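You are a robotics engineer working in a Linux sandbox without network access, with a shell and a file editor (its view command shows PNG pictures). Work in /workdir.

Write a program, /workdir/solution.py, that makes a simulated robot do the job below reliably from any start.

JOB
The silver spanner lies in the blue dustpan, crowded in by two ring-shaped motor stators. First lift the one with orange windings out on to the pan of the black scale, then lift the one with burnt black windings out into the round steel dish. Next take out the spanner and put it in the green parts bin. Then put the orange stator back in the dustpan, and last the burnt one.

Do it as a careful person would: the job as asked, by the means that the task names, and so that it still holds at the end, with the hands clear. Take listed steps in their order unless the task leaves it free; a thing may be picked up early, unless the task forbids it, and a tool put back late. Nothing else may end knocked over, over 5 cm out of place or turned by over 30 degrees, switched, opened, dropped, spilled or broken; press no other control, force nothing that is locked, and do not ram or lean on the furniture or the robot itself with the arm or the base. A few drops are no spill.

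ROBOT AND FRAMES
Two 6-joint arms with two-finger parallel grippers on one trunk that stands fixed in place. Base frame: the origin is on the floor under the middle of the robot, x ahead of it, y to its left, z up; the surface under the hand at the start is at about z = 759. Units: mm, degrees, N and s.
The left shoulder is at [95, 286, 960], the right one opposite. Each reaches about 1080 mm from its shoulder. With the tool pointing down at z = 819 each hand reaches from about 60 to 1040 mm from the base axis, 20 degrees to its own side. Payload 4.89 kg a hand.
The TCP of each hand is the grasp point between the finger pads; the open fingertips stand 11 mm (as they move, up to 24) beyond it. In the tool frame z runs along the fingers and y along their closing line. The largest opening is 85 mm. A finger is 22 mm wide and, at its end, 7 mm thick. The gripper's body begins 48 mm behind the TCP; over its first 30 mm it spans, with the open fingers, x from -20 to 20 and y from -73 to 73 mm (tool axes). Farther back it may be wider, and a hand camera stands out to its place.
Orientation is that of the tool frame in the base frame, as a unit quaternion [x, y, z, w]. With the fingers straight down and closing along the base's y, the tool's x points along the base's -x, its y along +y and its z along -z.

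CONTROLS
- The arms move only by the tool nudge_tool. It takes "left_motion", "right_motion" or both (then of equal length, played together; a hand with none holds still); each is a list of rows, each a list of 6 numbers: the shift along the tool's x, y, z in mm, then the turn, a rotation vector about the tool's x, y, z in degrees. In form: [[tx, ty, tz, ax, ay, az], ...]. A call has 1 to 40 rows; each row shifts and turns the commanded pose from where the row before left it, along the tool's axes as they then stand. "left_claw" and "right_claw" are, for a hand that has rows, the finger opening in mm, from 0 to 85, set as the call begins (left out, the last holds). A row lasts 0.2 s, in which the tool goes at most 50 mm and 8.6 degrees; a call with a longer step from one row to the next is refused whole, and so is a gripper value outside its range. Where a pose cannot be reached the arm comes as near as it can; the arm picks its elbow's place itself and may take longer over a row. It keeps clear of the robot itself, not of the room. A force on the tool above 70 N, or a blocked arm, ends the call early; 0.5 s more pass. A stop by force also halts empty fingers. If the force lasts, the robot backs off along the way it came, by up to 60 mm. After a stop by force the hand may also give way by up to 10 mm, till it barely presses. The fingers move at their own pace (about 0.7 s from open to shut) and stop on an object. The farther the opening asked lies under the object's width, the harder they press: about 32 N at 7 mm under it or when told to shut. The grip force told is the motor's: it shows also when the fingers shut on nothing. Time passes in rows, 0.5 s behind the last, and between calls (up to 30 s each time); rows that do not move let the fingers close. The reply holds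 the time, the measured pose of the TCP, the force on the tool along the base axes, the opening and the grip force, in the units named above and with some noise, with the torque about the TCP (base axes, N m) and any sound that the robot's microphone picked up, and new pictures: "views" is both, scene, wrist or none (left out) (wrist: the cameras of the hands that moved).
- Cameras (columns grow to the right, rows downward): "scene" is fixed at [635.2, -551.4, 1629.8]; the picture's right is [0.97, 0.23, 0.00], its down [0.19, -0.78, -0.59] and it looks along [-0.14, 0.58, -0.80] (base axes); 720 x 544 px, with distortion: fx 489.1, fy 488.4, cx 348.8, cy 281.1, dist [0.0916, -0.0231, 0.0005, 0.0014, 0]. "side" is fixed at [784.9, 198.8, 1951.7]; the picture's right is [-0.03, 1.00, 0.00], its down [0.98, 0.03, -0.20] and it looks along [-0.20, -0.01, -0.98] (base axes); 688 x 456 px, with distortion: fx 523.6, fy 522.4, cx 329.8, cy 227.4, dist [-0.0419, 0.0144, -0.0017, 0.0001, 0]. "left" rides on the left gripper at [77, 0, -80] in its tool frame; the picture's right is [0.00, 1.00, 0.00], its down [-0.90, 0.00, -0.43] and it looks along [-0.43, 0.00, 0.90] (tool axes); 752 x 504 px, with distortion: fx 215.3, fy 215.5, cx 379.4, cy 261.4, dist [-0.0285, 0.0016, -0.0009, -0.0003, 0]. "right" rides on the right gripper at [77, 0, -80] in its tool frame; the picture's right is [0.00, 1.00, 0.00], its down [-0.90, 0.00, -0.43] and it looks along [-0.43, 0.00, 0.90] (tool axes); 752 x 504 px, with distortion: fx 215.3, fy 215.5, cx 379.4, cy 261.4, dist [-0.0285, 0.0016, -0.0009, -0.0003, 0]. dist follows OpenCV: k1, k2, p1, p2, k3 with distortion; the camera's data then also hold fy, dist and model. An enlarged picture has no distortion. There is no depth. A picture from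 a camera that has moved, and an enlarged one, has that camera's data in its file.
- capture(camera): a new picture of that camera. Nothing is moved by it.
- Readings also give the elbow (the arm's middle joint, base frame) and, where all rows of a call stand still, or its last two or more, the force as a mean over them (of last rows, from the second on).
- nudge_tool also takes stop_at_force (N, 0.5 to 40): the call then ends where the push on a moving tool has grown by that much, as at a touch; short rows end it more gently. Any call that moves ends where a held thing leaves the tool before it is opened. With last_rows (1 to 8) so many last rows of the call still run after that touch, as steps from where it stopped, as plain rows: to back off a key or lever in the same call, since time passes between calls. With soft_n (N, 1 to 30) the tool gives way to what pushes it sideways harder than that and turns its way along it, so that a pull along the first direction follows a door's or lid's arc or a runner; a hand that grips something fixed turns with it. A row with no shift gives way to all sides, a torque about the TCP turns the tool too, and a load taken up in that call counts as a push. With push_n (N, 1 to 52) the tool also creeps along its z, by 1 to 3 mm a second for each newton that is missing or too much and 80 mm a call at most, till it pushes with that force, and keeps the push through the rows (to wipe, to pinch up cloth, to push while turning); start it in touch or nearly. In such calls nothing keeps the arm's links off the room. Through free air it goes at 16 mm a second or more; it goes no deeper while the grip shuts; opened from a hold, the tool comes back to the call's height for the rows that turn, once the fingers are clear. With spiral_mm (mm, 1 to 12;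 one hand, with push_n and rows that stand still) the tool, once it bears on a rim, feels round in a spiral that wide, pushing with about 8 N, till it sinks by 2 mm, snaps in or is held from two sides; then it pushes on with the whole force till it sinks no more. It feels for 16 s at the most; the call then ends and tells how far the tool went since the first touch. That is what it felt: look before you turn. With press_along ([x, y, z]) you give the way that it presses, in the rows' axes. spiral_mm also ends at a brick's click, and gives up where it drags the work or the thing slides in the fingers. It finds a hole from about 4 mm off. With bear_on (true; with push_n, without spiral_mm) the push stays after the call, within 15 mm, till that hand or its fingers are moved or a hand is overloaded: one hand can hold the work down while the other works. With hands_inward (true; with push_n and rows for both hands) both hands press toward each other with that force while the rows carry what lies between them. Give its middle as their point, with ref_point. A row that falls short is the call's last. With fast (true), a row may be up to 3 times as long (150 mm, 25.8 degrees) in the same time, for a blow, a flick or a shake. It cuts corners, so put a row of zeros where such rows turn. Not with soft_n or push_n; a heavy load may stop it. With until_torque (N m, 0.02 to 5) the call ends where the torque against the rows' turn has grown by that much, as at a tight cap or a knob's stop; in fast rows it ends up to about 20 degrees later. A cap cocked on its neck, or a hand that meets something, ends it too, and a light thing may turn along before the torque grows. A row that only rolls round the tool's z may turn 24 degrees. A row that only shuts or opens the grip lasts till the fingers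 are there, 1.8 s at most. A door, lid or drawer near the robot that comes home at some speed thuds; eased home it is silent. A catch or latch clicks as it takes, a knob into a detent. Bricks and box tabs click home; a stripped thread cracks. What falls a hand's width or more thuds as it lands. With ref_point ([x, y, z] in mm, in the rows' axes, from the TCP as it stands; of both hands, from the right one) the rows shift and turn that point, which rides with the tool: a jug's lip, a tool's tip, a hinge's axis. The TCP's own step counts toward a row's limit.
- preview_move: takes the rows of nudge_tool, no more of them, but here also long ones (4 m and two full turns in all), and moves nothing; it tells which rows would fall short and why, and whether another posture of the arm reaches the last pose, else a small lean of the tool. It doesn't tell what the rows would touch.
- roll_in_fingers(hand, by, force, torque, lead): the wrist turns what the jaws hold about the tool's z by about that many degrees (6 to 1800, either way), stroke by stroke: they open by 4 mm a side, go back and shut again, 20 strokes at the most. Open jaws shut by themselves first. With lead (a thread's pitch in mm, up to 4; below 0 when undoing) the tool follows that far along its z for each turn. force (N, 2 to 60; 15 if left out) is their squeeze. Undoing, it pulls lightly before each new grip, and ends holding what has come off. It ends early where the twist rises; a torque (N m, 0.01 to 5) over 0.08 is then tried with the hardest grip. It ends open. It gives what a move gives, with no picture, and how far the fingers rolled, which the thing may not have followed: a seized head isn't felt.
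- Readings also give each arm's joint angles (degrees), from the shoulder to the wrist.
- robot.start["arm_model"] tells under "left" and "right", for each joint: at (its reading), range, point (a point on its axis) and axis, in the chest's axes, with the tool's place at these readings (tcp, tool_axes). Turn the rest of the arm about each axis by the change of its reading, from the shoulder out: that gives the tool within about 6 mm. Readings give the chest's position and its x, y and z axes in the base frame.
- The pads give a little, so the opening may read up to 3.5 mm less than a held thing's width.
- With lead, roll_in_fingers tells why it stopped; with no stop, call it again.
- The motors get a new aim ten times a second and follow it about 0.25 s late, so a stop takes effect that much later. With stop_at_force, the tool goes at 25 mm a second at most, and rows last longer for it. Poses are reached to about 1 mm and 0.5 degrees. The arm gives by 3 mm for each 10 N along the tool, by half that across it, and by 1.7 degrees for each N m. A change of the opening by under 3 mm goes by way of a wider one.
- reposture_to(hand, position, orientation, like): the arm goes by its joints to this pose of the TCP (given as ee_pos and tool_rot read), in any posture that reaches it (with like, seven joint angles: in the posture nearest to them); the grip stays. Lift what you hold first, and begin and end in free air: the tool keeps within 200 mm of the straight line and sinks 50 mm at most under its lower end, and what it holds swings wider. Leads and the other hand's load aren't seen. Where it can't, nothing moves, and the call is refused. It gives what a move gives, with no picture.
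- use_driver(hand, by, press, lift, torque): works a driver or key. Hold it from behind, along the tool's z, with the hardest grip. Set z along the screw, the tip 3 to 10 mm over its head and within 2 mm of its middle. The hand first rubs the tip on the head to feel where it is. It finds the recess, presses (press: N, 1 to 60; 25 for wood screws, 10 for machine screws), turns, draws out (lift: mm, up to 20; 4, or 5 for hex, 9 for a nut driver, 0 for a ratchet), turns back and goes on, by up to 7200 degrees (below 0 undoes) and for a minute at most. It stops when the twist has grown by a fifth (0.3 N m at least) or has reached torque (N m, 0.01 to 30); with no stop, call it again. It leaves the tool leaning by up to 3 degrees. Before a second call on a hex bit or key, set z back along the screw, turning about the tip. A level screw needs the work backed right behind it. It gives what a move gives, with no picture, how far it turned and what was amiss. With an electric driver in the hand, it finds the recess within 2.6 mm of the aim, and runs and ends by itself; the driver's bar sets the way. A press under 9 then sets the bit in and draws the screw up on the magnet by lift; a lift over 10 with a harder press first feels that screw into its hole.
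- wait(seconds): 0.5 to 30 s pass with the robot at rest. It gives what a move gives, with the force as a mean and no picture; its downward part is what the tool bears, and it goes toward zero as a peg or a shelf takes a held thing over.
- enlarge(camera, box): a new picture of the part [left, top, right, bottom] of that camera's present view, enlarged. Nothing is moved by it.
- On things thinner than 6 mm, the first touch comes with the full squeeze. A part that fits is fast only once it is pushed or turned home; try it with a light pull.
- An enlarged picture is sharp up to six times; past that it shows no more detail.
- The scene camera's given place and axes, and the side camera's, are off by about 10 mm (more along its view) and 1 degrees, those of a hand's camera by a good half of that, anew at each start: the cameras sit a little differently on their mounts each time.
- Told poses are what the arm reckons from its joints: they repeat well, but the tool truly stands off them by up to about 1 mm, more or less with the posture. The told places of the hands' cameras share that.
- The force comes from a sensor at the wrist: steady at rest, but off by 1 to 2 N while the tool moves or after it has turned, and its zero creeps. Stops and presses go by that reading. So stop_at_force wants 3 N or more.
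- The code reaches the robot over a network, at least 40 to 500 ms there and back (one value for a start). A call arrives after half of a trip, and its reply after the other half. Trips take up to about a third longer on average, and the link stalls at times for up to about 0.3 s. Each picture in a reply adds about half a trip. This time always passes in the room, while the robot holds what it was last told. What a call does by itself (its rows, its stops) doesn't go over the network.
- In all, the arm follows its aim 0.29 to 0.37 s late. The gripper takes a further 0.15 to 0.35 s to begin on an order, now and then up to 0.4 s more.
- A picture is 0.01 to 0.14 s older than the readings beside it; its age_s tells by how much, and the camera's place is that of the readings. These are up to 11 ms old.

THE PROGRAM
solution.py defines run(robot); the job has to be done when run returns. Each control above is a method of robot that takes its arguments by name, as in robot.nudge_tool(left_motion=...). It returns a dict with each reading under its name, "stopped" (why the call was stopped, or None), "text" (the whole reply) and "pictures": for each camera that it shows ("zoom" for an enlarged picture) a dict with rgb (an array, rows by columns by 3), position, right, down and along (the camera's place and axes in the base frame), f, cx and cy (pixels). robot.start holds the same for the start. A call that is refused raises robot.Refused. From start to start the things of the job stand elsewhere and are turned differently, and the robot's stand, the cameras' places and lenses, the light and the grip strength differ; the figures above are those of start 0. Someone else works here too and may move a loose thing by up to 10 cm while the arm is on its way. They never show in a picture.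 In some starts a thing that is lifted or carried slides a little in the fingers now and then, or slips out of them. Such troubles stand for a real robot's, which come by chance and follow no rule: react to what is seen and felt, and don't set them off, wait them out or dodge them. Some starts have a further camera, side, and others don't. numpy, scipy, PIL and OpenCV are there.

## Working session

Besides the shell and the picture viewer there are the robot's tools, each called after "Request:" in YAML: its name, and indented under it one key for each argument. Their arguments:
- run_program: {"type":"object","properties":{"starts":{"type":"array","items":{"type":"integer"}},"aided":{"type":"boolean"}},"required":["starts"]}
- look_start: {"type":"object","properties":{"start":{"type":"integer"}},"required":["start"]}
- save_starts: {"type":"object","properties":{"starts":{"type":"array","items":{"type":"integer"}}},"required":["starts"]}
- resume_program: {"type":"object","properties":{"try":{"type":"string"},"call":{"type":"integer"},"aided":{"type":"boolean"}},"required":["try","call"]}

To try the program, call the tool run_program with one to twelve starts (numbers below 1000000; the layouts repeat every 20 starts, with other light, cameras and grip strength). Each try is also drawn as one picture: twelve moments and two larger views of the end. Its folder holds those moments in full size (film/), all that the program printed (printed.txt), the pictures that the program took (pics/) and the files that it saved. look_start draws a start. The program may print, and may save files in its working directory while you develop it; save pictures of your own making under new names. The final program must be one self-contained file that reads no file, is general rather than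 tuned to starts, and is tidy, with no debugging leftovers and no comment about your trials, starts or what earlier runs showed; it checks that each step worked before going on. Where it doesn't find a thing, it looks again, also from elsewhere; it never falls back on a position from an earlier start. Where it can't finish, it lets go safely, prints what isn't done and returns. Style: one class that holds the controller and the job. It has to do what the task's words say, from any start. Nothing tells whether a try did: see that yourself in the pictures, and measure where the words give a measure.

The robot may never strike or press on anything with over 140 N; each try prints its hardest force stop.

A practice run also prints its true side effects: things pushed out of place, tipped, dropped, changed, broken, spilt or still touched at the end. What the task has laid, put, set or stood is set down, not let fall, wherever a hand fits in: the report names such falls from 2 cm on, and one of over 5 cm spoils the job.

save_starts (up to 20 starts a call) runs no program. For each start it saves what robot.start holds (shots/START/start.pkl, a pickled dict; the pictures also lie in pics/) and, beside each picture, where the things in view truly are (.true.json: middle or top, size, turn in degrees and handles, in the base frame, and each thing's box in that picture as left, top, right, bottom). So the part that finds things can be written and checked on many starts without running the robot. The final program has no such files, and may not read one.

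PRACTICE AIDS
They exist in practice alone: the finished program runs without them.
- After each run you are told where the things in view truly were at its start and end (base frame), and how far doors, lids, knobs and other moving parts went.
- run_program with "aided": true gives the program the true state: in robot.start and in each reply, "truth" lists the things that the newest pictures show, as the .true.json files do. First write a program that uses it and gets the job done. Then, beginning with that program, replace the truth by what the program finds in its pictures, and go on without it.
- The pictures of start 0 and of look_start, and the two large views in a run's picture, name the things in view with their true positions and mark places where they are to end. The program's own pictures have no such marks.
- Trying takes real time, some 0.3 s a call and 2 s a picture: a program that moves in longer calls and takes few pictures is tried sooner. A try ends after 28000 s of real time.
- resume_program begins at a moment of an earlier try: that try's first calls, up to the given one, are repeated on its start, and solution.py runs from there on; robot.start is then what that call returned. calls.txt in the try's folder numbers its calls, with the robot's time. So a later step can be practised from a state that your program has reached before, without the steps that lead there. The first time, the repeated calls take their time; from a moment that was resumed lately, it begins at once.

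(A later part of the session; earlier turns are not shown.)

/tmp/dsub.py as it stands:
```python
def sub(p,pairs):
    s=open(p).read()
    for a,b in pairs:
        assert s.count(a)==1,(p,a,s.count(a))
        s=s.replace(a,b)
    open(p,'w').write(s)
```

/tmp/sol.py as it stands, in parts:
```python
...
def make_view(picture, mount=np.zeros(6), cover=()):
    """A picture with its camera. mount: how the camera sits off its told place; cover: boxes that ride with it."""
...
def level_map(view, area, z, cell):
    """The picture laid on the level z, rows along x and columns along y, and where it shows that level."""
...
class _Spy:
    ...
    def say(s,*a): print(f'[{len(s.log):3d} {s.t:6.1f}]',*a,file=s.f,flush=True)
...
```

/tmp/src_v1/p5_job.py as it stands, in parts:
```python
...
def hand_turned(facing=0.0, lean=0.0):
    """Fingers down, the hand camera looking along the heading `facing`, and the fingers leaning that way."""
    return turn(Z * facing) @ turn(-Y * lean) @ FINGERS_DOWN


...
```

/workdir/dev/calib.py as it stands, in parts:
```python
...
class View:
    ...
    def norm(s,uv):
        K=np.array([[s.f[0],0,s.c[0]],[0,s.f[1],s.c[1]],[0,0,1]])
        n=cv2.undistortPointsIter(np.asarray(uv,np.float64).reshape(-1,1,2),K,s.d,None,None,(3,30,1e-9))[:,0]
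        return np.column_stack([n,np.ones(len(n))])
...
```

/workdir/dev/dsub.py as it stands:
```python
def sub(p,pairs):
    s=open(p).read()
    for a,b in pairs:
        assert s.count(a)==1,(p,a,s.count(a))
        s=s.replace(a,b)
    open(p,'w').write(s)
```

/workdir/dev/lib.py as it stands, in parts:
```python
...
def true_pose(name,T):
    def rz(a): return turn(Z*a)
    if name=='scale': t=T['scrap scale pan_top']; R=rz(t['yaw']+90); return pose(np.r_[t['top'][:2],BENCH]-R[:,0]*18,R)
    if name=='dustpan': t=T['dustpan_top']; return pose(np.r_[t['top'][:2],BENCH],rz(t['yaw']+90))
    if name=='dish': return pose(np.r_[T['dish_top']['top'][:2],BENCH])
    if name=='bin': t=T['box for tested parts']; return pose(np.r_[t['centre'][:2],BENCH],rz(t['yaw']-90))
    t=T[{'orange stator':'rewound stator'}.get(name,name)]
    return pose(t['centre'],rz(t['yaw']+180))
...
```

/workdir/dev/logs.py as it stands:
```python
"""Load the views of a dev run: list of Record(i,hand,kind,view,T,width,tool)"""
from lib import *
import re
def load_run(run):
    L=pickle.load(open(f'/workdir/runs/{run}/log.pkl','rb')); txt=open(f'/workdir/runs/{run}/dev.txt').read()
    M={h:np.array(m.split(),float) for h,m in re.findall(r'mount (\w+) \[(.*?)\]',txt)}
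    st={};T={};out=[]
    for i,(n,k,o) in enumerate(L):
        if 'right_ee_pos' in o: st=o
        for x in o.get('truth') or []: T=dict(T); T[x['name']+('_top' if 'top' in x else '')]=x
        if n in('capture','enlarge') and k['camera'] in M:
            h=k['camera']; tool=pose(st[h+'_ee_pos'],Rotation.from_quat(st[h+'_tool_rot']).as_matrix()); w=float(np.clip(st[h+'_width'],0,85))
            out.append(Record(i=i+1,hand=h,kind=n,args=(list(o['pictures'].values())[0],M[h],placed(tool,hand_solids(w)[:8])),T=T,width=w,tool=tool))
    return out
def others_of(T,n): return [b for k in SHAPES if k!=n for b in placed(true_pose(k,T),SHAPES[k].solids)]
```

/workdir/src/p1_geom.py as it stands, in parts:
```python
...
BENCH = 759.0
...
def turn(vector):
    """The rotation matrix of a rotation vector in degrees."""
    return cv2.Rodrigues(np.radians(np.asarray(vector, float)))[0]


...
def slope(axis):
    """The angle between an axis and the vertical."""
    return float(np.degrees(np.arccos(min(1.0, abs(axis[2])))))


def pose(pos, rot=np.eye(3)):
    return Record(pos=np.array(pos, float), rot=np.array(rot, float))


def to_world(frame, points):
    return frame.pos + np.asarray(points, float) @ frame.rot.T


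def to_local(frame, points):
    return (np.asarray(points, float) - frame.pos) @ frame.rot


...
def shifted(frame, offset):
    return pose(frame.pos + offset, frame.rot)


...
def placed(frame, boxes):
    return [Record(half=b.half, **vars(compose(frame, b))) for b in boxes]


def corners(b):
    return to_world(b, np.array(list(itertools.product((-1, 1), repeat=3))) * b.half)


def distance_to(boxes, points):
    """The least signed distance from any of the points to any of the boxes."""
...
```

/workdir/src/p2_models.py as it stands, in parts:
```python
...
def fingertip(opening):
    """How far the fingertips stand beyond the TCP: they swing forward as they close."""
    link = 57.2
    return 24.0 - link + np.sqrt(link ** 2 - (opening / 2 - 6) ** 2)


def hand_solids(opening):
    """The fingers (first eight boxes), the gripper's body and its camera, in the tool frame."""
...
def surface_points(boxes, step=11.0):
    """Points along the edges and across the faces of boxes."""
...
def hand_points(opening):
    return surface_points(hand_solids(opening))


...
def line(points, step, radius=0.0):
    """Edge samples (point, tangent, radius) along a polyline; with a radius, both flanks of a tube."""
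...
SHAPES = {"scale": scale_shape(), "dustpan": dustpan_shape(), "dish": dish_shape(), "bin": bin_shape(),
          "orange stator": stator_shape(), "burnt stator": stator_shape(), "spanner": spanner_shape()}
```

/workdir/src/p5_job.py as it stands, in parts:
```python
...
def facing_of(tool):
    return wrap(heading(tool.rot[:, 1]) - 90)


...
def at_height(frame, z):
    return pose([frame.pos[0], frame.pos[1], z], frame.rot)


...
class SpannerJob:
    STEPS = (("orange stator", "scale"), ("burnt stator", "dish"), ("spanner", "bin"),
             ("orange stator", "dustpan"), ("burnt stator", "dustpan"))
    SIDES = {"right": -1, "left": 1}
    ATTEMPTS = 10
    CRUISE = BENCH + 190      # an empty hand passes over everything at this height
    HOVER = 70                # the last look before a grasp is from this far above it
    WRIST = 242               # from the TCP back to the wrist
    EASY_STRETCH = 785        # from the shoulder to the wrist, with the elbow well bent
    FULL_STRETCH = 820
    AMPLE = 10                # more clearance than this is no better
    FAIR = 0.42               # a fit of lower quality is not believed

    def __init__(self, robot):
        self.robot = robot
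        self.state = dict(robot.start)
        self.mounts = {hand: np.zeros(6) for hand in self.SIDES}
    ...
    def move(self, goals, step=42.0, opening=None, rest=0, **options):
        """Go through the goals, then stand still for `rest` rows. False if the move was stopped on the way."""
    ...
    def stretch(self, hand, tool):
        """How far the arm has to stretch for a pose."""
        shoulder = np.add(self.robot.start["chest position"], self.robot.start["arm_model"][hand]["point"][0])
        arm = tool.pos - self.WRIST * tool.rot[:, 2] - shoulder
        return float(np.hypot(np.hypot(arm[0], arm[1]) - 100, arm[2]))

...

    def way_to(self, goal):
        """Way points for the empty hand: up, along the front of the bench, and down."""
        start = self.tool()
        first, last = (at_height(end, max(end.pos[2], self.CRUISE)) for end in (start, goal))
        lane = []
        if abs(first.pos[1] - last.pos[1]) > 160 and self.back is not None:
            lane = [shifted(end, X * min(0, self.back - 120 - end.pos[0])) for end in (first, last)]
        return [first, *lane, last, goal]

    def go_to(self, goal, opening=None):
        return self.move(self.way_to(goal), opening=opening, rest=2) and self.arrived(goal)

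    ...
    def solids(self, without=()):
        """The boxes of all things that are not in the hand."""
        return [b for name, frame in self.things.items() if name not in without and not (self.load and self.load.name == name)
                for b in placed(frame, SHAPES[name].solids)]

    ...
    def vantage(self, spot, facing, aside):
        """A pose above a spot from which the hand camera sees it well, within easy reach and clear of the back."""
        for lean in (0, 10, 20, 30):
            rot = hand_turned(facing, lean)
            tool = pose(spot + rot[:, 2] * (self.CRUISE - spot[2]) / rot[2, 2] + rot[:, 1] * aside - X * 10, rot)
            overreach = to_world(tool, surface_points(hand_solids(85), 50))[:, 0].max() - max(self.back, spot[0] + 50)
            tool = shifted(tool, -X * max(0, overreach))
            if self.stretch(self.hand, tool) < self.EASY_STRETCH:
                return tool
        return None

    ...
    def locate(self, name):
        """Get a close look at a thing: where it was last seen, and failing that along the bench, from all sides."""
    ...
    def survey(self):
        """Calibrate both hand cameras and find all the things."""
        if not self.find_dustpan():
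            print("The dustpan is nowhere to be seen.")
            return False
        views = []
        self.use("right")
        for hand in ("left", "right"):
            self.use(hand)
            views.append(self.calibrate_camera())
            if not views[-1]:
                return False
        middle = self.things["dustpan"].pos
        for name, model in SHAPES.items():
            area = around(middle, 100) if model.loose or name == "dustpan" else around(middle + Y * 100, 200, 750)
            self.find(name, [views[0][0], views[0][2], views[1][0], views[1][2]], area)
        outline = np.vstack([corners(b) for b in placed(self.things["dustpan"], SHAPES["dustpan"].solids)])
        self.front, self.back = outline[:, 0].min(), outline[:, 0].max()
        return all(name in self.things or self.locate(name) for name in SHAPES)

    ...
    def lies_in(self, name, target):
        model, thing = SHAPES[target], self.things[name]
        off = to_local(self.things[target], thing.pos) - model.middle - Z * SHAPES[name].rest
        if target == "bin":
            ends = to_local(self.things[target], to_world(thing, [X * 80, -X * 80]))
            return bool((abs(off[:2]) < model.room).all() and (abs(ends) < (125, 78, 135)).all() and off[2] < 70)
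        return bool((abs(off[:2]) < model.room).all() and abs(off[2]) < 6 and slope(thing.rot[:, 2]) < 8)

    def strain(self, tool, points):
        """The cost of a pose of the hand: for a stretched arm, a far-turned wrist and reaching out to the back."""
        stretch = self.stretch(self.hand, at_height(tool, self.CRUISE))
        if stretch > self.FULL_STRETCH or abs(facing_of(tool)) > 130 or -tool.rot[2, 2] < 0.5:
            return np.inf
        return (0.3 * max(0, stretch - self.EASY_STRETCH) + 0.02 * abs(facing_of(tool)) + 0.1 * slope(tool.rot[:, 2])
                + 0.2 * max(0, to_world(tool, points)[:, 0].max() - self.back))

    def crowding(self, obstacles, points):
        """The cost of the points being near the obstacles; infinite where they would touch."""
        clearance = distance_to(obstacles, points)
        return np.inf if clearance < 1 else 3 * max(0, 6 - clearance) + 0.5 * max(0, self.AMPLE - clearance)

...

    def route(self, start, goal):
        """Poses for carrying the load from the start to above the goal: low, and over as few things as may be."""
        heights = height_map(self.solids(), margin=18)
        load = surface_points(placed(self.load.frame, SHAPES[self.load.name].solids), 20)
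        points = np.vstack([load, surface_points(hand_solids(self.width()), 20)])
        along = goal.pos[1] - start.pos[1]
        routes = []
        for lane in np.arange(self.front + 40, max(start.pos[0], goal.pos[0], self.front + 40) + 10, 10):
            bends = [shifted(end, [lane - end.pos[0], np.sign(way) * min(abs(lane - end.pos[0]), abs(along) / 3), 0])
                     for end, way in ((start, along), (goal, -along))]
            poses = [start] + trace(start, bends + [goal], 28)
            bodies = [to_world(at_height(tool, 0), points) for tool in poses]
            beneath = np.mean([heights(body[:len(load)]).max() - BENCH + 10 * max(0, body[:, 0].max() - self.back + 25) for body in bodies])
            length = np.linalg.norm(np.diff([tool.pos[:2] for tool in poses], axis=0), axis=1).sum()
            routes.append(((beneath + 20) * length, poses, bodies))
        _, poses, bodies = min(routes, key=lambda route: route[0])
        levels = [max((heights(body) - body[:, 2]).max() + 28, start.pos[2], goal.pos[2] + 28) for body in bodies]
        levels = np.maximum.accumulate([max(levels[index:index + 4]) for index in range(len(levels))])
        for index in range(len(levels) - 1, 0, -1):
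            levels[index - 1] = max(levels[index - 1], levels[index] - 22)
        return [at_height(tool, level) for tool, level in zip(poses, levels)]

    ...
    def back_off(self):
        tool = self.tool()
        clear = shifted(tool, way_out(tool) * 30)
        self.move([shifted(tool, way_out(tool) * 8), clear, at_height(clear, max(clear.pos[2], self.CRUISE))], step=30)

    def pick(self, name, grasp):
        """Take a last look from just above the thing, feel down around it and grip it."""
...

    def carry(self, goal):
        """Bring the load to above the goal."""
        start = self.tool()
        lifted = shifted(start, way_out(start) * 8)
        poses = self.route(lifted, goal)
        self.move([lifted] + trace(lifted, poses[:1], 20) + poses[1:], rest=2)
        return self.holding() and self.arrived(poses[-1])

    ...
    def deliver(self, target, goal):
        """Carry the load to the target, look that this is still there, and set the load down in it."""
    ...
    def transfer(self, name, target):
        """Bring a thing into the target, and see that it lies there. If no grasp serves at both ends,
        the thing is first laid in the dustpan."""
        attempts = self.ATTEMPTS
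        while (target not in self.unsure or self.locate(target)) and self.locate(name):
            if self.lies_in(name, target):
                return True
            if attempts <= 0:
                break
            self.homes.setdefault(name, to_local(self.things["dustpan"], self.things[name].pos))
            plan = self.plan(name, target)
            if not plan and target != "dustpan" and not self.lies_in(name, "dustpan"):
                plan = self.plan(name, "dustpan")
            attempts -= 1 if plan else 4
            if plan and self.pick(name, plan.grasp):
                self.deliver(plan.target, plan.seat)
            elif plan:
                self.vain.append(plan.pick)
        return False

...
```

```bash
cd /workdir && cat > /tmp/t26.py <<'E'
import sys; sys.path.insert(0,'dev')
from logs import *
ims=[]
for run in ('012_start152','012_start147'):
    A=load_run(run); d=true_pose('dustpan',A[3].T).pos
    for a in (A[0],A[5]):
        v=make_view(*a.args)
        rgb,clear=level_map(v,(d[0]-300,d[0]+400,d[1]-650,d[1]+850),BENCH,1.0)
        im=rgb[...,::-1].copy()
        for x in range(-300,400,100): cv2.line(im,(0,x+300),(1500,x+300),(0,0,255),1); cv2.putText(im,str(x),(2,x+296),0,.6,(0,0,255),2)
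        for y in range(-600,850,100): cv2.line(im,(y+650,0),(y+650,700),(0,0,255),1); cv2.putText(im,str(y),(y+652,120),0,.6,(0,0,255),2)
        ims.append(im[100:])
cv2.imwrite('view/g2.png',np.vstack(ims[:3]))
E
python /tmp/t26.py
```

```text
(no output)
```

View /workdir/view/g2.png

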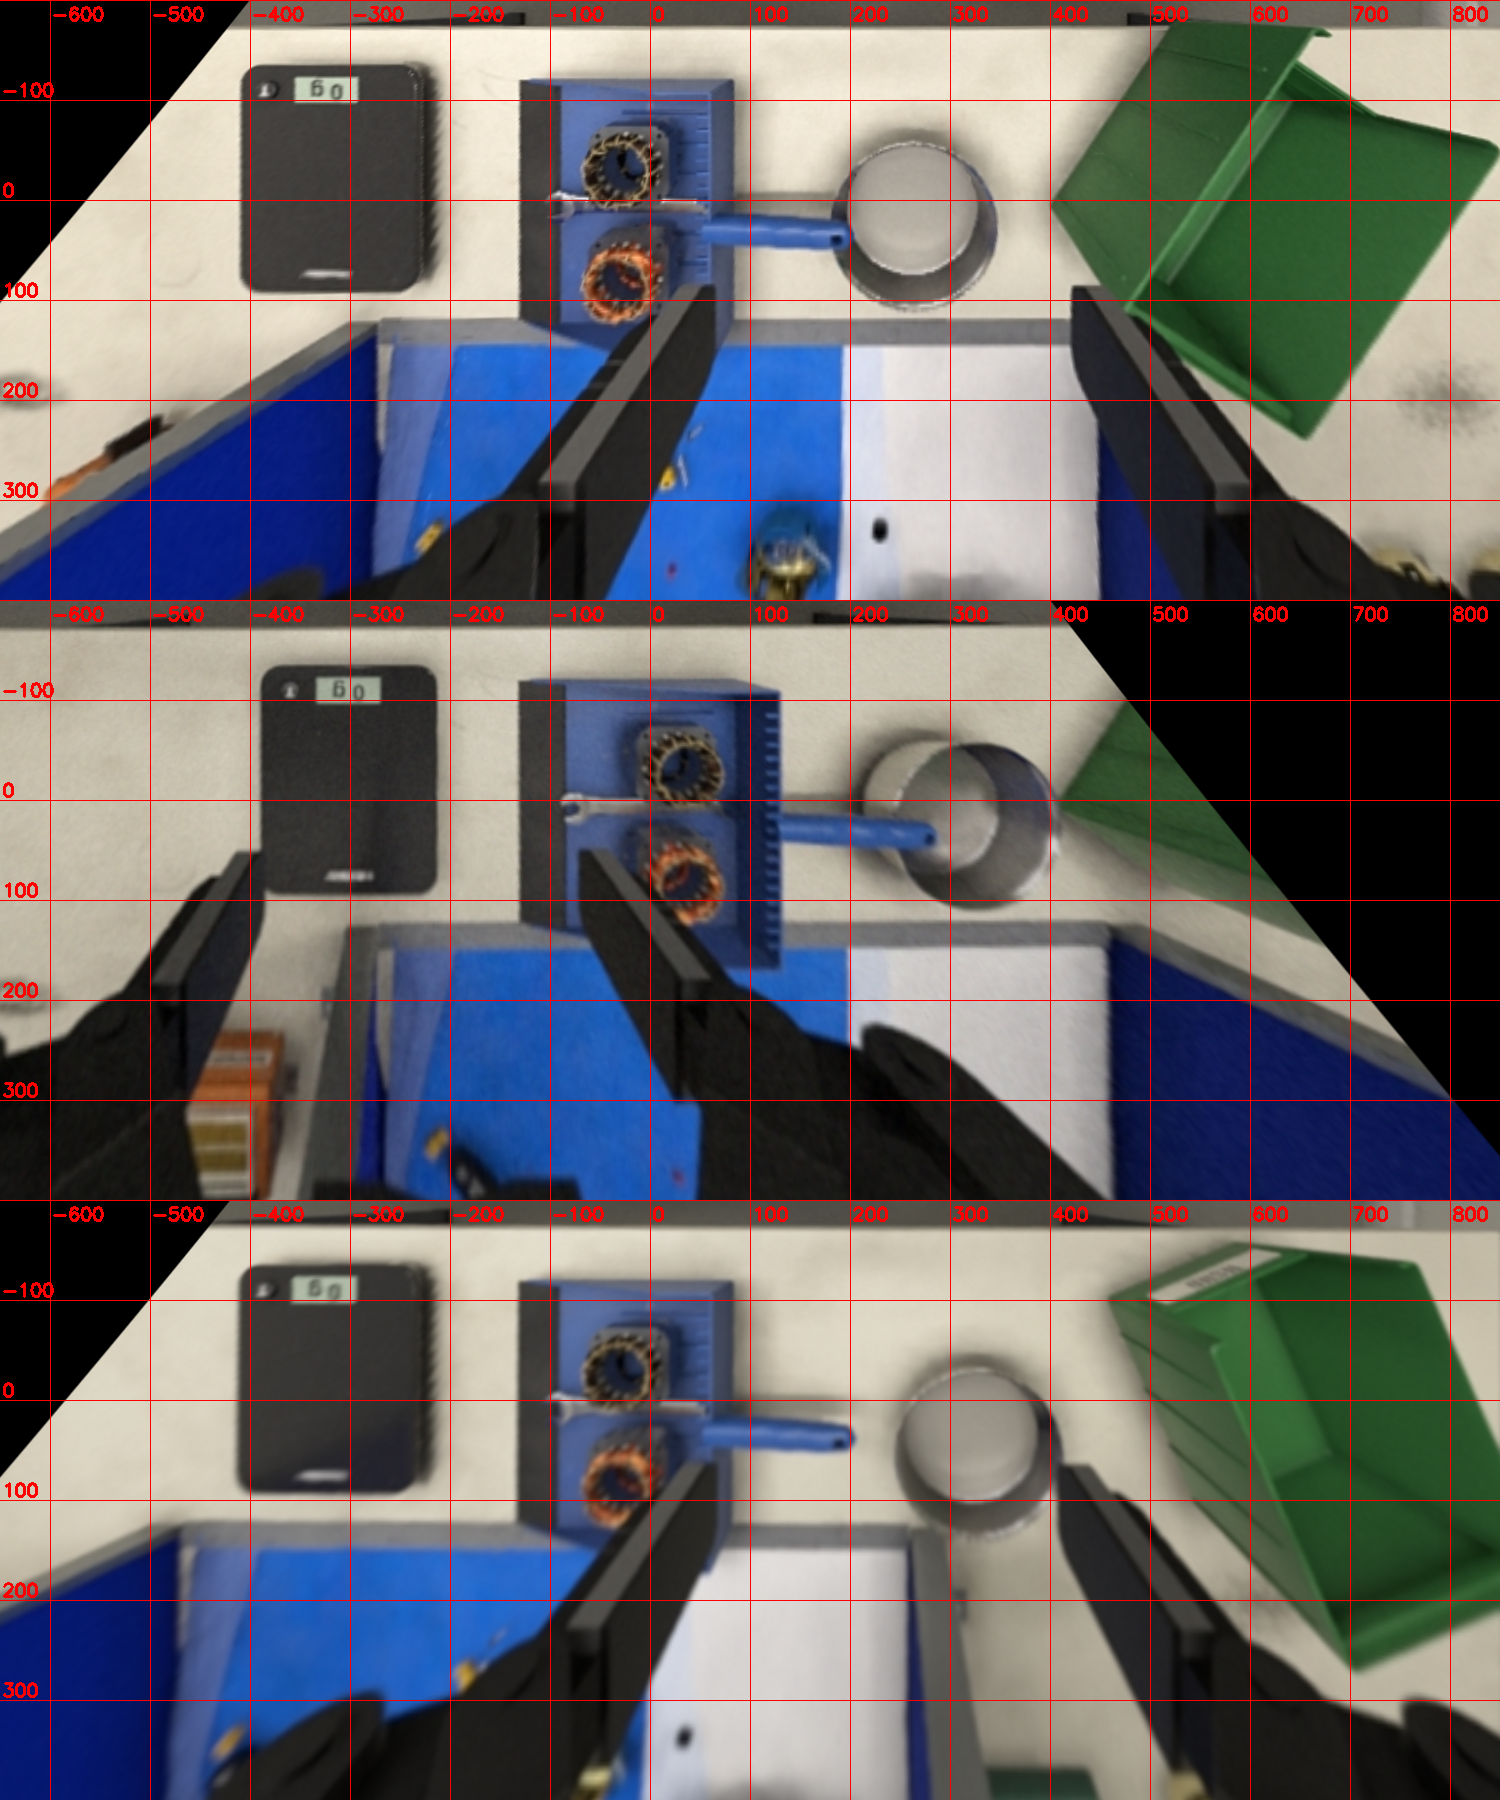

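```bash
cd /workdir && grep -B12 -A3 "The spanner is not in" runs/012_start151/dev.txt | head -24 | cut -c1-170; python - <<'E'
import sys; sys.path.insert(0,'dev')
from dsub import sub
sub('src/p5_job.py',[
("if abs(first.pos[1] - last.pos[1]) > 160 and self.back is not None:","if abs(first.pos[1] - last.pos[1]) > 100 and self.back is not None:"),
("lane = [shifted(end, X * min(0, self.back - 120 - end.pos[0])) for end in (first, last)]","lane = [shifted(end, X * min(0, self.back - 110 - end.pos[0])) for end in (first, last)]"),
("""    def way_to(self, goal):""","""    def clear_of_walls(self, points):
        \"\"\"Walls stand behind the work: the hand may pass the back line only over the dustpan or the bin.\"\"\"
        beyond = points[points[:, 0] > self.back]
        for name, extent in (("dustpan", (185, 150)), ("bin", (155, 115))):
            if name in self.things:
                beyond = beyond[(abs(to_local(self.things[name], beyond))[:, :2] > extent).any(1)]
        return not len(beyond)

    def way_to(self, goal):"""),
("""            overreach = to_world(tool, surface_points(hand_solids(85), 50))[:, 0].max() - max(self.back, spot[0] + 50)
            tool = shifted(tool, -X * max(0, overreach))
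""","""            while not self.clear_of_walls(to_world(tool, hand_points(85))):
                tool = shifted(tool, -X * 10)
"""),
("within easy reach and clear of the back.","within easy reach and clear of the walls."),
("self.front, self.back = outline[:, 0].min(), outline[:, 0].max()","self.front, self.back = outline[:, 0].min(), outline[:, 0].max() - 8"),
("""            ends = to_local(self.things[target], to_world(thing, [X * 80, -X * 80]))
            return bool((abs(off[:2]) < model.room).all() and (abs(ends) < (125, 78, 135)).all() and off[2] < 70)
""","""            ends = to_local(self.things[target], to_world(thing, [X * 80, -X * 80]))
            return bool((abs(off[:2]) < model.room).all() and (abs(ends[ends[:, 2].argmin()]) < (113, 69, 25)).all())
"""),
("""        stretch = self.stretch(self.hand, at_height(tool, self.CRUISE))
        if stretch > self.FULL_STRETCH or abs(facing_of(tool)) > 130 or -tool.rot[2, 2] < 0.5:
            return np.inf
        return (0.3 * max(0, stretch - self.EASY_STRETCH) + 0.02 * abs(facing_of(tool)) + 0.1 * slope(tool.rot[:, 2])
                + 0.2 * max(0, to_world(tool, points)[:, 0].max() - self.back))
""","""        stretch, points = self.stretch(self.hand, at_height(tool, self.CRUISE)), to_world(tool, points)
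        if stretch > self.FULL_STRETCH or abs(facing_of(tool)) > 130 or -tool.rot[2, 2] < 0.5 or not self.clear_of_walls(points):
            return np.inf
        return (0.3 * max(0, stretch - self.EASY_STRETCH) + 0.02 * abs(facing_of(tool)) + 0.1 * slope(tool.rot[:, 2])
                + 0.2 * max(0, points[:, 0].max() - self.back - 8))
"""),
("""            beneath = np.mean([heights(body[:len(load)]).max() - BENCH + 10 * max(0, body[:, 0].max() - self.back + 25) for body in bodies])
            length = np.linalg.norm(np.diff([tool.pos[:2] for tool in poses], axis=0), axis=1).sum()
            routes.append(((beneath + 20) * length, poses, bodies))
        _, poses, bodies = min(routes, key=lambda route: route[0])
""","""            beneath = np.mean([heights(body[:len(load)]).max() - BENCH + 10 * max(0, body[:, 0].max() - self.back + 17) for body in bodies])
            length = np.linalg.norm(np.diff([tool.pos[:2] for tool in poses], axis=0), axis=1).sum()
            routes.append((sum(not self.clear_of_walls(body) for body in bodies), (beneath + 20) * length, poses, bodies))
        poses, bodies = min(routes, key=lambda route: route[:2])[2:]
"""),
("""    def route(self, start, goal):""","""    def plan_slide(self):
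        \"\"\"For a spanner that is hemmed in: the pose of the shut fingertips on its shaft, and the short slide
        that gives it the most room. None if there is no such thing.\"\"\"
        thing, obstacles = self.things["spanner"], self.solids(without=["spanner"])
        walls = [b for b in obstacles if corners(b)[:, 2].max() > thing.pos[2]]
        body, points = surface_points(placed(thing, SHAPES["spanner"].solids)), hand_points(0)
        slides = [turn(Z * angle) @ X * self.SLIDE for angle in range(0, 360, 15)]
        slides = [slide for slide in slides if self.front < thing.pos[0] + slide[0] < self.back]
        slide = max(slides, key=lambda slide: sum(distance_to(walls, body + slide * part) for part in (0.25, 1)), default=None)
        options = []
        for along, facing, lean in itertools.product((0, -25, 25, -50, 50), range(-120, 121, 15), (0, 15, -15, 28, -28)):
            rot = hand_turned(facing, lean)
            lowest = rot[:, 2] * fingertip(0) - rot[:, 0] * 11 * np.sign(round(rot[2, 0], 2))
            tool = pose(to_world(thing, X * along) + Z * 2 - lowest, rot)
            cost = 0.2 * abs(along) + self.strain(tool, points)
            if slide is not None and cost < np.inf:
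                options.append((cost + sum(self.crowding(walls, to_world(tool, points) + slide * part) for part in (0, 1)), tool))
        cost, tool = min(options, key=lambda option: option[0], default=(np.inf, None))
        return Record(tool=tool, slide=slide) if cost < np.inf else None

    def route(self, start, goal):"""),
("""    def carry(self, goal):""","""    def slide_free(self):
        \"\"\"Draw the spanner away from a wall, under the shut fingertips.\"\"\"
        plan = self.plan_slide()
        if not (plan and self.go_to(shifted(plan.tool, Z * 40), opening=0)):
            return
        self.move([shifted(plan.tool, -Z * 4)], step=3, stop_at_force=4)
        if self.tool().pos[2] < plan.tool.pos[2] + 4:
            pressing = shifted(self.tool(), -Z * 1.5)
            self.move([pressing, shifted(pressing, plan.slide)], step=4, stop_at_force=25)
        self.back_off()

    def carry(self, goal):"""),
("""    HOVER = 70                # the last look before a grasp is from this far above it
""","""    HOVER = 70                # the last look before a grasp is from this far above it
    SLIDE = 35                # a thing that is hemmed in is drawn out this far
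"""),
("""            attempts -= 1 if plan else 4
            if plan and self.pick(name, plan.grasp):
                self.deliver(plan.target, plan.seat)
            elif plan:
                self.vain.append(plan.pick)
""","""            attempts -= 1 if plan else 3
            if plan and self.pick(name, plan.grasp):
                self.deliver(plan.target, plan.seat)
            elif plan:
                self.vain.append(plan.pick)
            elif name == "spanner":
                self.slide_free()
"""),
])
E
cat > dev/inj_wall.py <<'E'

def _setup(spy,job):
    """push the spanner against the dustpan's side wall with the fingertips before its step"""
    rng=np.random.default_rng(int(spy.start['pictures']['scene']['rgb'].astype(np.int64).sum())%100000)
    transfer=job.transfer; st=Record(done=False); job.STEPS=job.STEPS[:3]
    def t(name,target):
        if name=='spanner' and not st.done:
            st.done=True; job.locate(name); th=job.things[name]; side=rng.choice([-1,1]); d=float(rng.uniform(94,103))
            tool=pose(th.pos+Z*(2+fingertip(0)),hand_turned(0))
            job.go_to(shifted(tool,Z*40),opening=0); job.move([shifted(tool,-Z*4)],step=3,stop_at_force=4)
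            p=shifted(job.tool(),-Z*1.5); job.move([p,shifted(p,X*side*d)],step=4,stop_at_force=25); job.back_off(); spy.say('INJECT pushed',side*d)
        return transfer(name,target)
    job.transfer=t
E
dev/build.sh dev dev/inj_wall.py; (python dev/t_plan.py 0 2 3 7 10 11 12 13 > /tmp/o1.txt 2>&1 & python dev/t_plan.py 14 15 16 17 18 19 > /tmp/o2.txt 2>&1; wait); cat /tmp/o1.txt /tmp/o2.txt | cut -d'|' -f1-5 | sed 's/ [0-9.]*\/[0-9.]* |/ |/g'
```

```text
[ 95  190.2] find dish n2  OK q 0.86 rival 0.00 tried 1 err [0.5 2.2 0. ] yaw 0.0 tilt 0 0.0s
[ 95  190.2] find spanner n2 deep OK q 0.76 rival 0.50 tried 19 err [-0.3  0.5 -0.7] yaw -0.4 tilt 0 0.9s
[ 96  195.9]  move r 16 {'right_claw': 85.0} [402.5, -561.3, 1079.0] w 85.2 F [0.4, -0.2, -0.1] 
[ 97  195.9]  preview every row is in reach
[ 97  195.9] plan spanner bin left grasp [-3. -0. 18.] 27 facing 90 slope 0 -> seat [704. 455. 786.] facing 79 cost 4.6 1.5s
[ 98  203.2]  move l 24 {'left_claw': 45.0} [702.6, -133.1, 855.2] w 45.2 F [0.1, 1.3, 0.2] 
[100  203.2] find spanner n1  OK q 0.77 rival 0.00 tried 5 err [-0.3  1.7 -0.7] yaw -0.3 tilt 0 0.1s
[101  205.0] EVENT moved spanner [ 702. -131.  768.] -> [ 643. -130.  768.] -91.0 1
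[101  205.0]  move l 2 {'left_claw': 27.0} [702.1, -132.0, 840.1] w 27.2 F [-0.3, 0.6, -0.1] 
[102  210.0]  move l 22 {'stop_at_force': 4} [701.8, -132.1, 786.4] w 27.2 F [0.1, 0.9, 0.9] stopped in row 21 (left hand): the force on the tool changed by as much as 
[103  211.0]  move l 1 {} [701.7, -132.2, 787.4] w 27.2 F [0.6, 0.5, -0.1] 
[104  213.0]  move l 3 {'left_claw': 0.0} [701.7, -132.2, 787.5] w 0.0 F [1.0, 0.4, -0.2] 
[104  213.0] PRINT The spanner is not in the fingers.
[105  215.1]  move l 3 {'left_claw': 27.0} [701.7, -132.2, 787.5] w 26.9 F [0.8, 0.5, -0.4] 
[106  217.3]  move l 7 {} [701.4, -131.3, 948.6] w 26.9 F [0.5, 1.1, -0.6] 
[108  225.0]  move l 22 {'left_claw': 85.0} [399.2, 560.5, 1076.3] w 84.8 F [3.4, -1.7, -0.8] 
--
[125  250.2] find spanner n1  OK q 0.79 rival 0.00 tried 5 err [ 0.1  2.4 -0.7] yaw 0.3 tilt 0 0.1s
[126  252.7]  move l 2 {'left_claw': 27.0} [643.0, -130.5, 840.9] w 26.9 F [0.9, 0.3, -0.4] 
[127  257.6]  move l 22 {'stop_at_force': 4} [643.2, -130.5, 786.4] w 26.9 F [-0.8, 0.2, 1.3] stopped in row 21 (left hand): the force on the tool changed by as much as 
[128  258.6]  move l 1 {} [643.1, -130.6, 787.5] w 26.9 F [-0.1, -0.1, 0.3] 
[129  260.7]  move l 3 {'left_claw': 0.0} [643.2, -130.6, 787.5] w 13.6 F [0.2, 0.5, 0.5] 
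[130  264.5]  move l 18 {} [647.8, 94.5, 873.0] w 0.0 F [0.3, -1.3, -0.3] stopped in row 16 (left hand): the held thing left the tool; the commanded 
[130  264.5]    inhand [100.  -8.  58.] tilt 22
1273 solution.py
0 r 0/0>0 (18,0) c0 ln47 z828-828 | l 0/0>90 (0,0) c4 ln-73 z858-874 | l -90/0>-45 (0,0) c5 ln-73 z869-936 | r 0/0>0 (50,0) c0 ln7 z828-828 | l 90/0>0 (-50,0) c2 ln-73 z874-874 0.6/0.0
2 r 0/0>0 (18,0) c0 ln47 z828-828 | l 0/0>0 (0,0) c0 ln-73 z858-858 | l -90/0>-32 (0,0) c18 ln27 z869-936 | r 0/0>0 (50,0) c0 ln7 z828-828 | l 0/0>0 (-50,0) c0 ln-73 z852-858 0.5/0.0
3 r 0/0>0 (18,0) c0 ln47 z828-828 | l 0/0>90 (0,0) c4 ln-73 z858-874 | l 90/0>31 (0,0) c9 ln-83 z869-934 | r 0/0>0 (50,0) c0 ln7 z828-828 | l -90/0>0 (-50,0) c2 ln-73 z874-874 0.7/0.0
7 l 0/10>0 (18,0) c11 ln57 z832-832 | l 0/0>0 (0,0) c0 ln-73 z858-866 | l 90/0>23 (0,0) c5 ln-43 z869-936 | r 0/20>0 (50,0) c2 ln7 z828-828 | l 0/0>0 (-50,0) c0 ln-73 z866-866 0.5/0.0
10 r 0/0>0 (18,0) c0 ln47 z828-828 | l 0/0>90 (0,0) c4 ln-73 z858-874 | l -90/0>-22 (0,0) c5 ln17 z873-936 | r 0/0>0 (50,0) c0 ln7 z828-828 | l 90/0>0 (-50,0) c2 ln-53 z874-874 0.6/0.0
11 r 0/0>0 (18,0) c0 ln47 z828-828 | l 0/0>90 (0,0) c4 ln-53 z858-874 | l 90/0>79 (0,0) c5 ln-3 z873-936 | r 0/0>0 (50,0) c0 ln7 z828-828 | l -90/0>0 (-50,0) c2 ln-53 z874-874 0.6/0.0
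12 r 0/0>0 (18,0) c0 ln47 z828-828 | l 0/0>90 (0,0) c4 ln-73 z858-874 | l -90/0>-34 (0,0) c5 ln-73 z869-936 | r 0/0>0 (50,0) c0 ln7 z828-828 | r -90/0>0 (-50,0) c2 ln-73 z874-874 0.5/0.0
13 r 0/0>0 (18,0) c0 ln47 z828-828 | l 0/0>90 (0,0) c4 ln-73 z858-874 | l 90/0>20 (0,0) c5 ln-3 z873-936 | r 0/0>0 (50,0) c0 ln7 z828-828 | l 90/0>0 (-50,0) c2 ln-73 z874-874 0.7/0.0
14 r 0/0>0 (18,0) c0 ln47 z828-828 | r 0/0>90 (0,0) c4 ln-83 z858-874 | l -90/0>-37 (0,0) c5 ln-83 z869-936 | r 0/0>0 (50,0) c0 ln7 z828-828 | r -90/0>0 (-50,0) c2 ln-83 z874-874 0.7/0.0
15 r 0/0>0 (18,0) c0 ln47 z828-828 | l 0/0>90 (0,0) c4 ln-53 z858-874 | l 90/0>72 (0,0) c5 ln-73 z869-874 | r 0/0>0 (50,0) c2 ln7 z828-828 | l 90/0>0 (-50,0) c2 ln-53 z874-874 0.6/0.0
16 r 0/10>0 (18,0) c1 ln57 z832-832 | l 0/0>90 (0,0) c4 ln-73 z858-874 | l -90/0>-62 (0,0) c5 ln-63 z869-936 | r 0/10>0 (50,0) c1 ln7 z828-828 | l 90/0>0 (-50,0) c2 ln-73 z874-874 0.6/0.0
17 r 0/0>0 (18,0) c0 ln47 z828-828 | l 0/0>90 (0,0) c4 ln-53 z858-874 | l 90/0>21 (0,0) c5 ln-3 z873-936 | r 0/0>0 (50,0) c0 ln7 z828-828 | l 90/0>0 (-50,0) c2 ln-53 z874-874 0.6/0.0
18 r 0/0>0 (18,0) c0 ln47 z828-828 | l 0/0>0 (0,0) c0 ln-73 z858-858 | l 90/0>41 (0,0) c5 ln37 z869-936 | r 0/0>0 (50,0) c2 ln7 z828-828 | l 0/0>0 (-50,0) c0 ln-73 z852-858 0.6/0.0
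19 r 0/0>0 (18,0) c0 ln47 z828-828 | l 0/0>90 (0,0) c4 ln-53 z858-874 | l 90/0>0 (0,0) c5 ln17 z873-936 | r 0/0>0 (50,0) c2 ln7 z828-828 | l 90/0>0 (-50,0) c2 ln-53 z874-874 0.7/0.0
```

Request:
run_program:
  starts: [162,163,167,174]
  aided: true

```text
start 162: the program ran to its end; ended at 404 s after 200 calls; force stops 0; side effects: none; picture: runs/013_start162/film.png
truly, at the start (base frame, mm): rewound stator middle [702.0, -117.0, 786.0], turned -90.0 degrees; scrap scale pan top [640.0, -417.0, 777.0], turned -90.0 degrees; burnt stator middle [602.0, -117.0, 786.0], turned -90.0 degrees; dish top [597.0, 228.0, 773.0], turned 167.0 degrees; spanner middle [652.0, -127.0, 768.0], turned -90.0 degrees; box for tested parts middle [769.0, 472.0, 823.0], turned 58.0 degrees; dustpan top [652.0, -117.0, 764.0], turned -90.0 degrees; steel parts dish middle [597.0, 228.0, 780.0], turned 167.0 degrees; dustpan middle [652.0, -79.0, 791.0], turned -90.0 degrees
truly, at the end (base frame, mm): rewound stator middle [640.0, -414.0, 800.0], turned -89.0 degrees; scrap scale pan top [640.0, -417.0, 777.0], turned -90.0 degrees; burnt stator middle [597.0, 230.0, 796.0], turned -90.0 degrees; dish top [597.0, 228.0, 773.0], turned 167.0 degrees; spanner middle [770.0, 474.0, 768.0], turned -31.0 degrees; box for tested parts middle [769.0, 472.0, 823.0], turned 58.0 degrees; dustpan top [652.0, -117.0, 764.0], turned -90.0 degrees; scrap scale tare button middle [536.0, -472.0, 778.0], slid to -0.0 (shut 0.0, open 2.0); scrap scale middle [622.0, -417.0, 768.0], turned -90.0 degrees
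truly, parts that move: scrap scale tare button slides from 0 (shut) to 2 (open) mm: -0 at the start, -0 to -0 on the way, -0 at the end; left front guard clip turns from 0 (shut) to 90 (open) degrees: 90 at the start, 90 to 90 on the way, 90 at the end; meter switch turns from 0 (shut) to 90 (open) degrees: 0 at the start, 0 to 0 on the way, 0 at the end; press ram slides from 0 (shut) to 44 (open) mm: -0 at the start, -0 to -0 on the way, -0 at the end; press lever turns from 0 (shut) to 115 (open) degrees: -0 at the start, -0 to -0 on the way, -0 at the end
Done: the orange stator to the scale.
Done: the burnt stator to the dish.
No hand fits round the spanner as it lies and takes it to the bin.
No hand fits round the spanner as it lies and takes it to the dustpan.
Done: the spanner to the bin.

start 163: the program ran to its end; ended at 305 s after 147 calls; force stops 0; side effects: none; picture: runs/013_start163/film.png
truly, at the start (base frame, mm): rewound stator middle [802.0, -17.0, 786.0], turned -90.0 degrees; scrap scale pan top [740.0, -317.0, 777.0], turned -90.0 degrees; burnt stator middle [702.0, -17.0, 786.0], turned -90.0 degrees; dish top [752.0, 243.0, 773.0], turned -90.0 degrees; spanner middle [752.0, -27.0, 768.0], turned -90.0 degrees; box for tested parts middle [836.0, 484.0, 821.0], turned -59.0 degrees; dustpan top [752.0, -17.0, 764.0], turned -90.0 degrees; scrap scale tare button middle [636.0, -372.0, 778.0], slid to -0.0 (shut 0.0, open 2.0); steel parts dish middle [752.0, 243.0, 780.0], turned -90.0 degrees
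truly, at the end (base frame, mm): rewound stator middle [739.0, -318.0, 800.0], turned -90.0 degrees; scrap scale pan top [740.0, -317.0, 777.0], turned -90.0 degrees; burnt stator middle [752.0, 241.0, 796.0], turned -15.0 degrees; dish top [752.0, 243.0, 773.0], turned -90.0 degrees; spanner middle [837.0, 485.0, 767.0], turned 32.0 degrees; box for tested parts middle [836.0, 484.0, 821.0], turned -59.0 degrees; dustpan top [752.0, -18.0, 764.0], turned -90.0 degrees; scrap scale tare button middle [636.0, -372.0, 778.0], slid to -0.0 (shut 0.0, open 2.0)
truly, parts that move: scrap scale tare button slides from 0 (shut) to 2 (open) mm: -0 at the start, -0 to -0 on the way, -0 at the end; left front guard clip turns from 0 (shut) to 90 (open) degrees: 90 at the start, 90 to 90 on the way, 90 at the end; meter switch turns from 0 (shut) to 90 (open) degrees: 0 at the start, 0 to 0 on the way, 0 at the end; press ram slides from 0 (shut) to 44 (open) mm: -0 at the start, -0 to -0 on the way, -0 at the end; press lever turns from 0 (shut) to 115 (open) degrees: -0 at the start, -0 to -0 on the way, -0 at the end
Done: the orange stator to the scale.
Done: the burnt stator to the dish.
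No hand fits round the spanner as it lies and takes it to the bin.
No hand fits round the spanner as it lies and takes it to the dustpan.
Done: the spanner to the bin.

start 167: the program ran to its end; ended at 248 s after 130 calls; force stops 0; side effects: none; picture: runs/013_start167/film.png
truly, at the start (base frame, mm): rewound stator middle [802.0, 104.0, 786.0], turned -90.0 degrees; scrap scale pan top [740.0, -196.0, 777.0], turned -90.0 degrees; burnt stator middle [702.0, 104.0, 786.0], turned -90.0 degrees; dish top [774.0, 420.0, 773.0], turned -177.0 degrees; spanner middle [752.0, 94.0, 768.0], turned -90.0 degrees; box for tested parts middle [721.0, 666.0, 821.0], turned -67.0 degrees; dustpan top [752.0, 104.0, 764.0], turned -90.0 degrees; steel parts dish middle [774.0, 420.0, 780.0], turned -177.0 degrees
truly, at the end (base frame, mm): rewound stator middle [739.0, -193.0, 800.0], turned -89.0 degrees; scrap scale pan top [740.0, -196.0, 777.0], turned -90.0 degrees; burnt stator middle [774.0, 422.0, 796.0], turned -90.0 degrees; dish top [774.0, 420.0, 773.0], turned -177.0 degrees; spanner middle [721.0, 665.0, 767.0], turned -156.0 degrees; box for tested parts middle [721.0, 666.0, 821.0], turned -67.0 degrees; dustpan top [752.0, 104.0, 764.0], turned -90.0 degrees
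truly, parts that move: left front guard clip turns from 0 (shut) to 90 (open) degrees: 90 at the start, 90 to 90 on the way, 90 at the end; scrap scale tare button slides from 0 (shut) to 2 (open) mm: -0 at the start, -0 to -0 on the way, -0 at the end; meter switch turns from 0 (shut) to 90 (open) degrees: 0 at the start, 0 to 0 on the way, 0 at the end
Done: the orange stator to the scale.
Done: the burnt stator to the dish.
Done: the spanner to the bin.

start 174: the program ran to its end; ended at 270 s after 142 calls; force stops 0; side effects: none; picture: runs/013_start174/film.png
truly, at the start (base frame, mm): rewound stator middle [672.0, -130.0, 786.0], turned -90.0 degrees; scrap scale pan top [610.0, -430.0, 777.0], turned -90.0 degrees; burnt stator middle [572.0, -130.0, 786.0], turned -90.0 degrees; dish top [622.0, 130.0, 773.0], turned -90.0 degrees; spanner middle [622.0, -140.0, 768.0], turned -90.0 degrees; box for tested parts middle [588.0, 388.0, 821.0], turned -127.0 degrees; dustpan top [622.0, -130.0, 764.0], turned -90.0 degrees; steel parts dish middle [622.0, 130.0, 780.0], turned -90.0 degrees; scrap scale middle [592.0, -430.0, 768.0], turned -90.0 degrees; scrap scale tare button middle [506.0, -485.0, 778.0], slid to -0.0 (shut 0.0, open 2.0)
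truly, at the end (base frame, mm): rewound stator middle [609.0, -429.0, 800.0], turned -89.0 degrees; scrap scale pan top [610.0, -430.0, 777.0], turned -90.0 degrees; burnt stator middle [622.0, 128.0, 796.0], turned 0.0 degrees; dish top [622.0, 130.0, 773.0], turned -90.0 degrees; spanner middle [586.0, 393.0, 767.0], turned -36.0 degrees; box for tested parts middle [588.0, 388.0, 821.0], turned -127.0 degrees; dustpan top [622.0, -130.0, 764.0], turned -90.0 degrees; scrap scale tare button middle [506.0, -485.0, 778.0], slid to -0.0 (shut 0.0, open 2.0); scrap scale middle [592.0, -430.0, 768.0], turned -90.0 degrees
truly, parts that move: scrap scale tare button slides from 0 (shut) to 2 (open) mm: -0 at the start, -0 to -0 on the way, -0 at the end; meter switch turns from 0 (shut) to 90 (open) degrees: 0 at the start, 0 to 0 on the way, 0 at the end; left front guard clip turns from 0 (shut) to 90 (open) degrees: 90 at the start, 90 to 90 on the way, 90 at the end
Done: the orange stator to the scale.
Done: the burnt stator to the dish.
Done: the spanner to the bin.
```

```bash
cd /workdir && for s in 162 163 167 174; do echo == $s; awk '/INJECT/{p=1} p' runs/013_start$s/dev.txt | grep -E "INJECT|PRINT|plan|EVENT|force': 25|BAD|MISS" | cut -c1-170; grep -B6 INJECT runs/013_start$s/dev.txt | grep -E "EVENT|25" | cut -c1-150; done
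```

```text
== 162
[127  237.0] INJECT pushed 96.98182658719102
[141  253.7] PRINT No hand fits round the spanner as it lies and takes it to the bin.
[142  255.2] PRINT No hand fits round the spanner as it lies and takes it to the dustpan.
[145  268.7] EVENT moved spanner [ 747. -126.  768.] -> [ 730. -156.  768.] -89.0 1
[145  268.7]  move l 10 {'stop_at_force': 25} [728.0, -155.5, 796.6] w 0.0 F [0.7, 1.8, 3.1] 
[155  288.3] plan spanner bin left grasp [ 2. -0. 20.] 27 facing 91 slope 12 -> seat [770. 475. 787.] facing -31 cost 28.1 4.0s
[181  357.4] plan spanner bin left grasp [-3. -0. 18.] 27 facing -89 slope 0 -> seat [771. 474. 786.] facing -31 cost 19.7 3.4s
[200  398.4] PRINT Done: the spanner to the bin.
[124  225.2]  move r 7 {'right_claw': 0.0} [651.4, -126.1, 832.8] w 0.0 F [-0.4, 0.5, 0.3] 
[125  228.9]  move r 15 {'stop_at_force': 4} [651.3, -125.8, 793.7] w 0.0 F [0.1, -0.1, 1.0] stopped in row 15 (right hand): the force on the tool cha
[126  234.9] EVENT moved spanner [ 652. -127.  768.] -> [ 746. -126.  768.] -88.0 1
[126  234.9]  move r 26 {'stop_at_force': 25} [748.3, -125.7, 793.5] w 0.0 F [-3.2, -0.7, 5.9] 
[127  237.0]  move r 7 {} [748.5, -125.9, 947.3] w 0.0 F [-0.3, -0.5, -1.5] 
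== 163
[ 93  182.2] INJECT pushed 102.6008925164059
[113  218.4] PRINT No hand fits round the spanner as it lies and takes it to the bin.
[114  220.0] PRINT No hand fits round the spanner as it lies and takes it to the dustpan.
[117  233.7] EVENT moved spanner [850. -27. 768.] -> [833. -57. 768.] -87.0 1
[117  233.7]  move l 10 {'stop_at_force': 25} [831.0, -55.6, 796.6] w 0.0 F [1.3, 1.7, 4.1] 
[127  255.4] plan spanner bin left grasp [ 2. -0. 20.] 27 facing -87 slope 12 -> seat [835. 483. 787.] facing 31 cost 19.0 2.0s
[147  299.7] PRINT Done: the spanner to the bin.
[ 92  180.1] EVENT moved spanner [752. -27. 768.] -> [849. -27. 768.] -87.0 1
[ 92  180.1]  move r 27 {'stop_at_force': 25} [853.4, -27.2, 794.5] w 0.0 F [-2.1, -0.2, 5.2] 
[ 93  182.2] INJECT pushed 102.6008925164059
== 167
[ 94  186.1] INJECT pushed -95.43740329361043
[111  205.3] plan spanner bin left grasp [-28.  -0.  18.] 27 facing 95 slope 0 -> seat [695. 656. 786.] facing 23 cost 4.7 1.1s
[130  244.1] PRINT Done: the spanner to the bin.
[ 93  183.9] EVENT moved spanner [752.  94. 768.] -> [661.  95. 768.] -85.0 1
[ 93  183.9]  move l 25 {'stop_at_force': 25} [655.9, 95.8, 793.1] w 0.0 F [1.9, -0.1, 3.6] 
== 174
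[ 93  173.5] INJECT pushed 98.54404593707864
[113  202.1] plan spanner bin left grasp [22.  0. 18.] 27 facing -82 slope 0 -> seat [571. 401. 786.] facing -37 cost 4.5 0.7s
[123  226.6] plan spanner bin left grasp [42.  0. 18.] 27 facing -83 slope 0 -> seat [555. 413. 786.] facing -37 cost 4.5 1.2s
[142  265.5] PRINT Done: the spanner to the bin.
[ 92  171.4] EVENT moved spanner [ 622. -140.  768.] -> [ 713. -139.  768.] -82.0 1
[ 92  171.4]  move r 26 {'stop_at_force': 25} [719.4, -141.0, 793.8] w 0.0 F [-2.4, 0.6, 4.6] 
```

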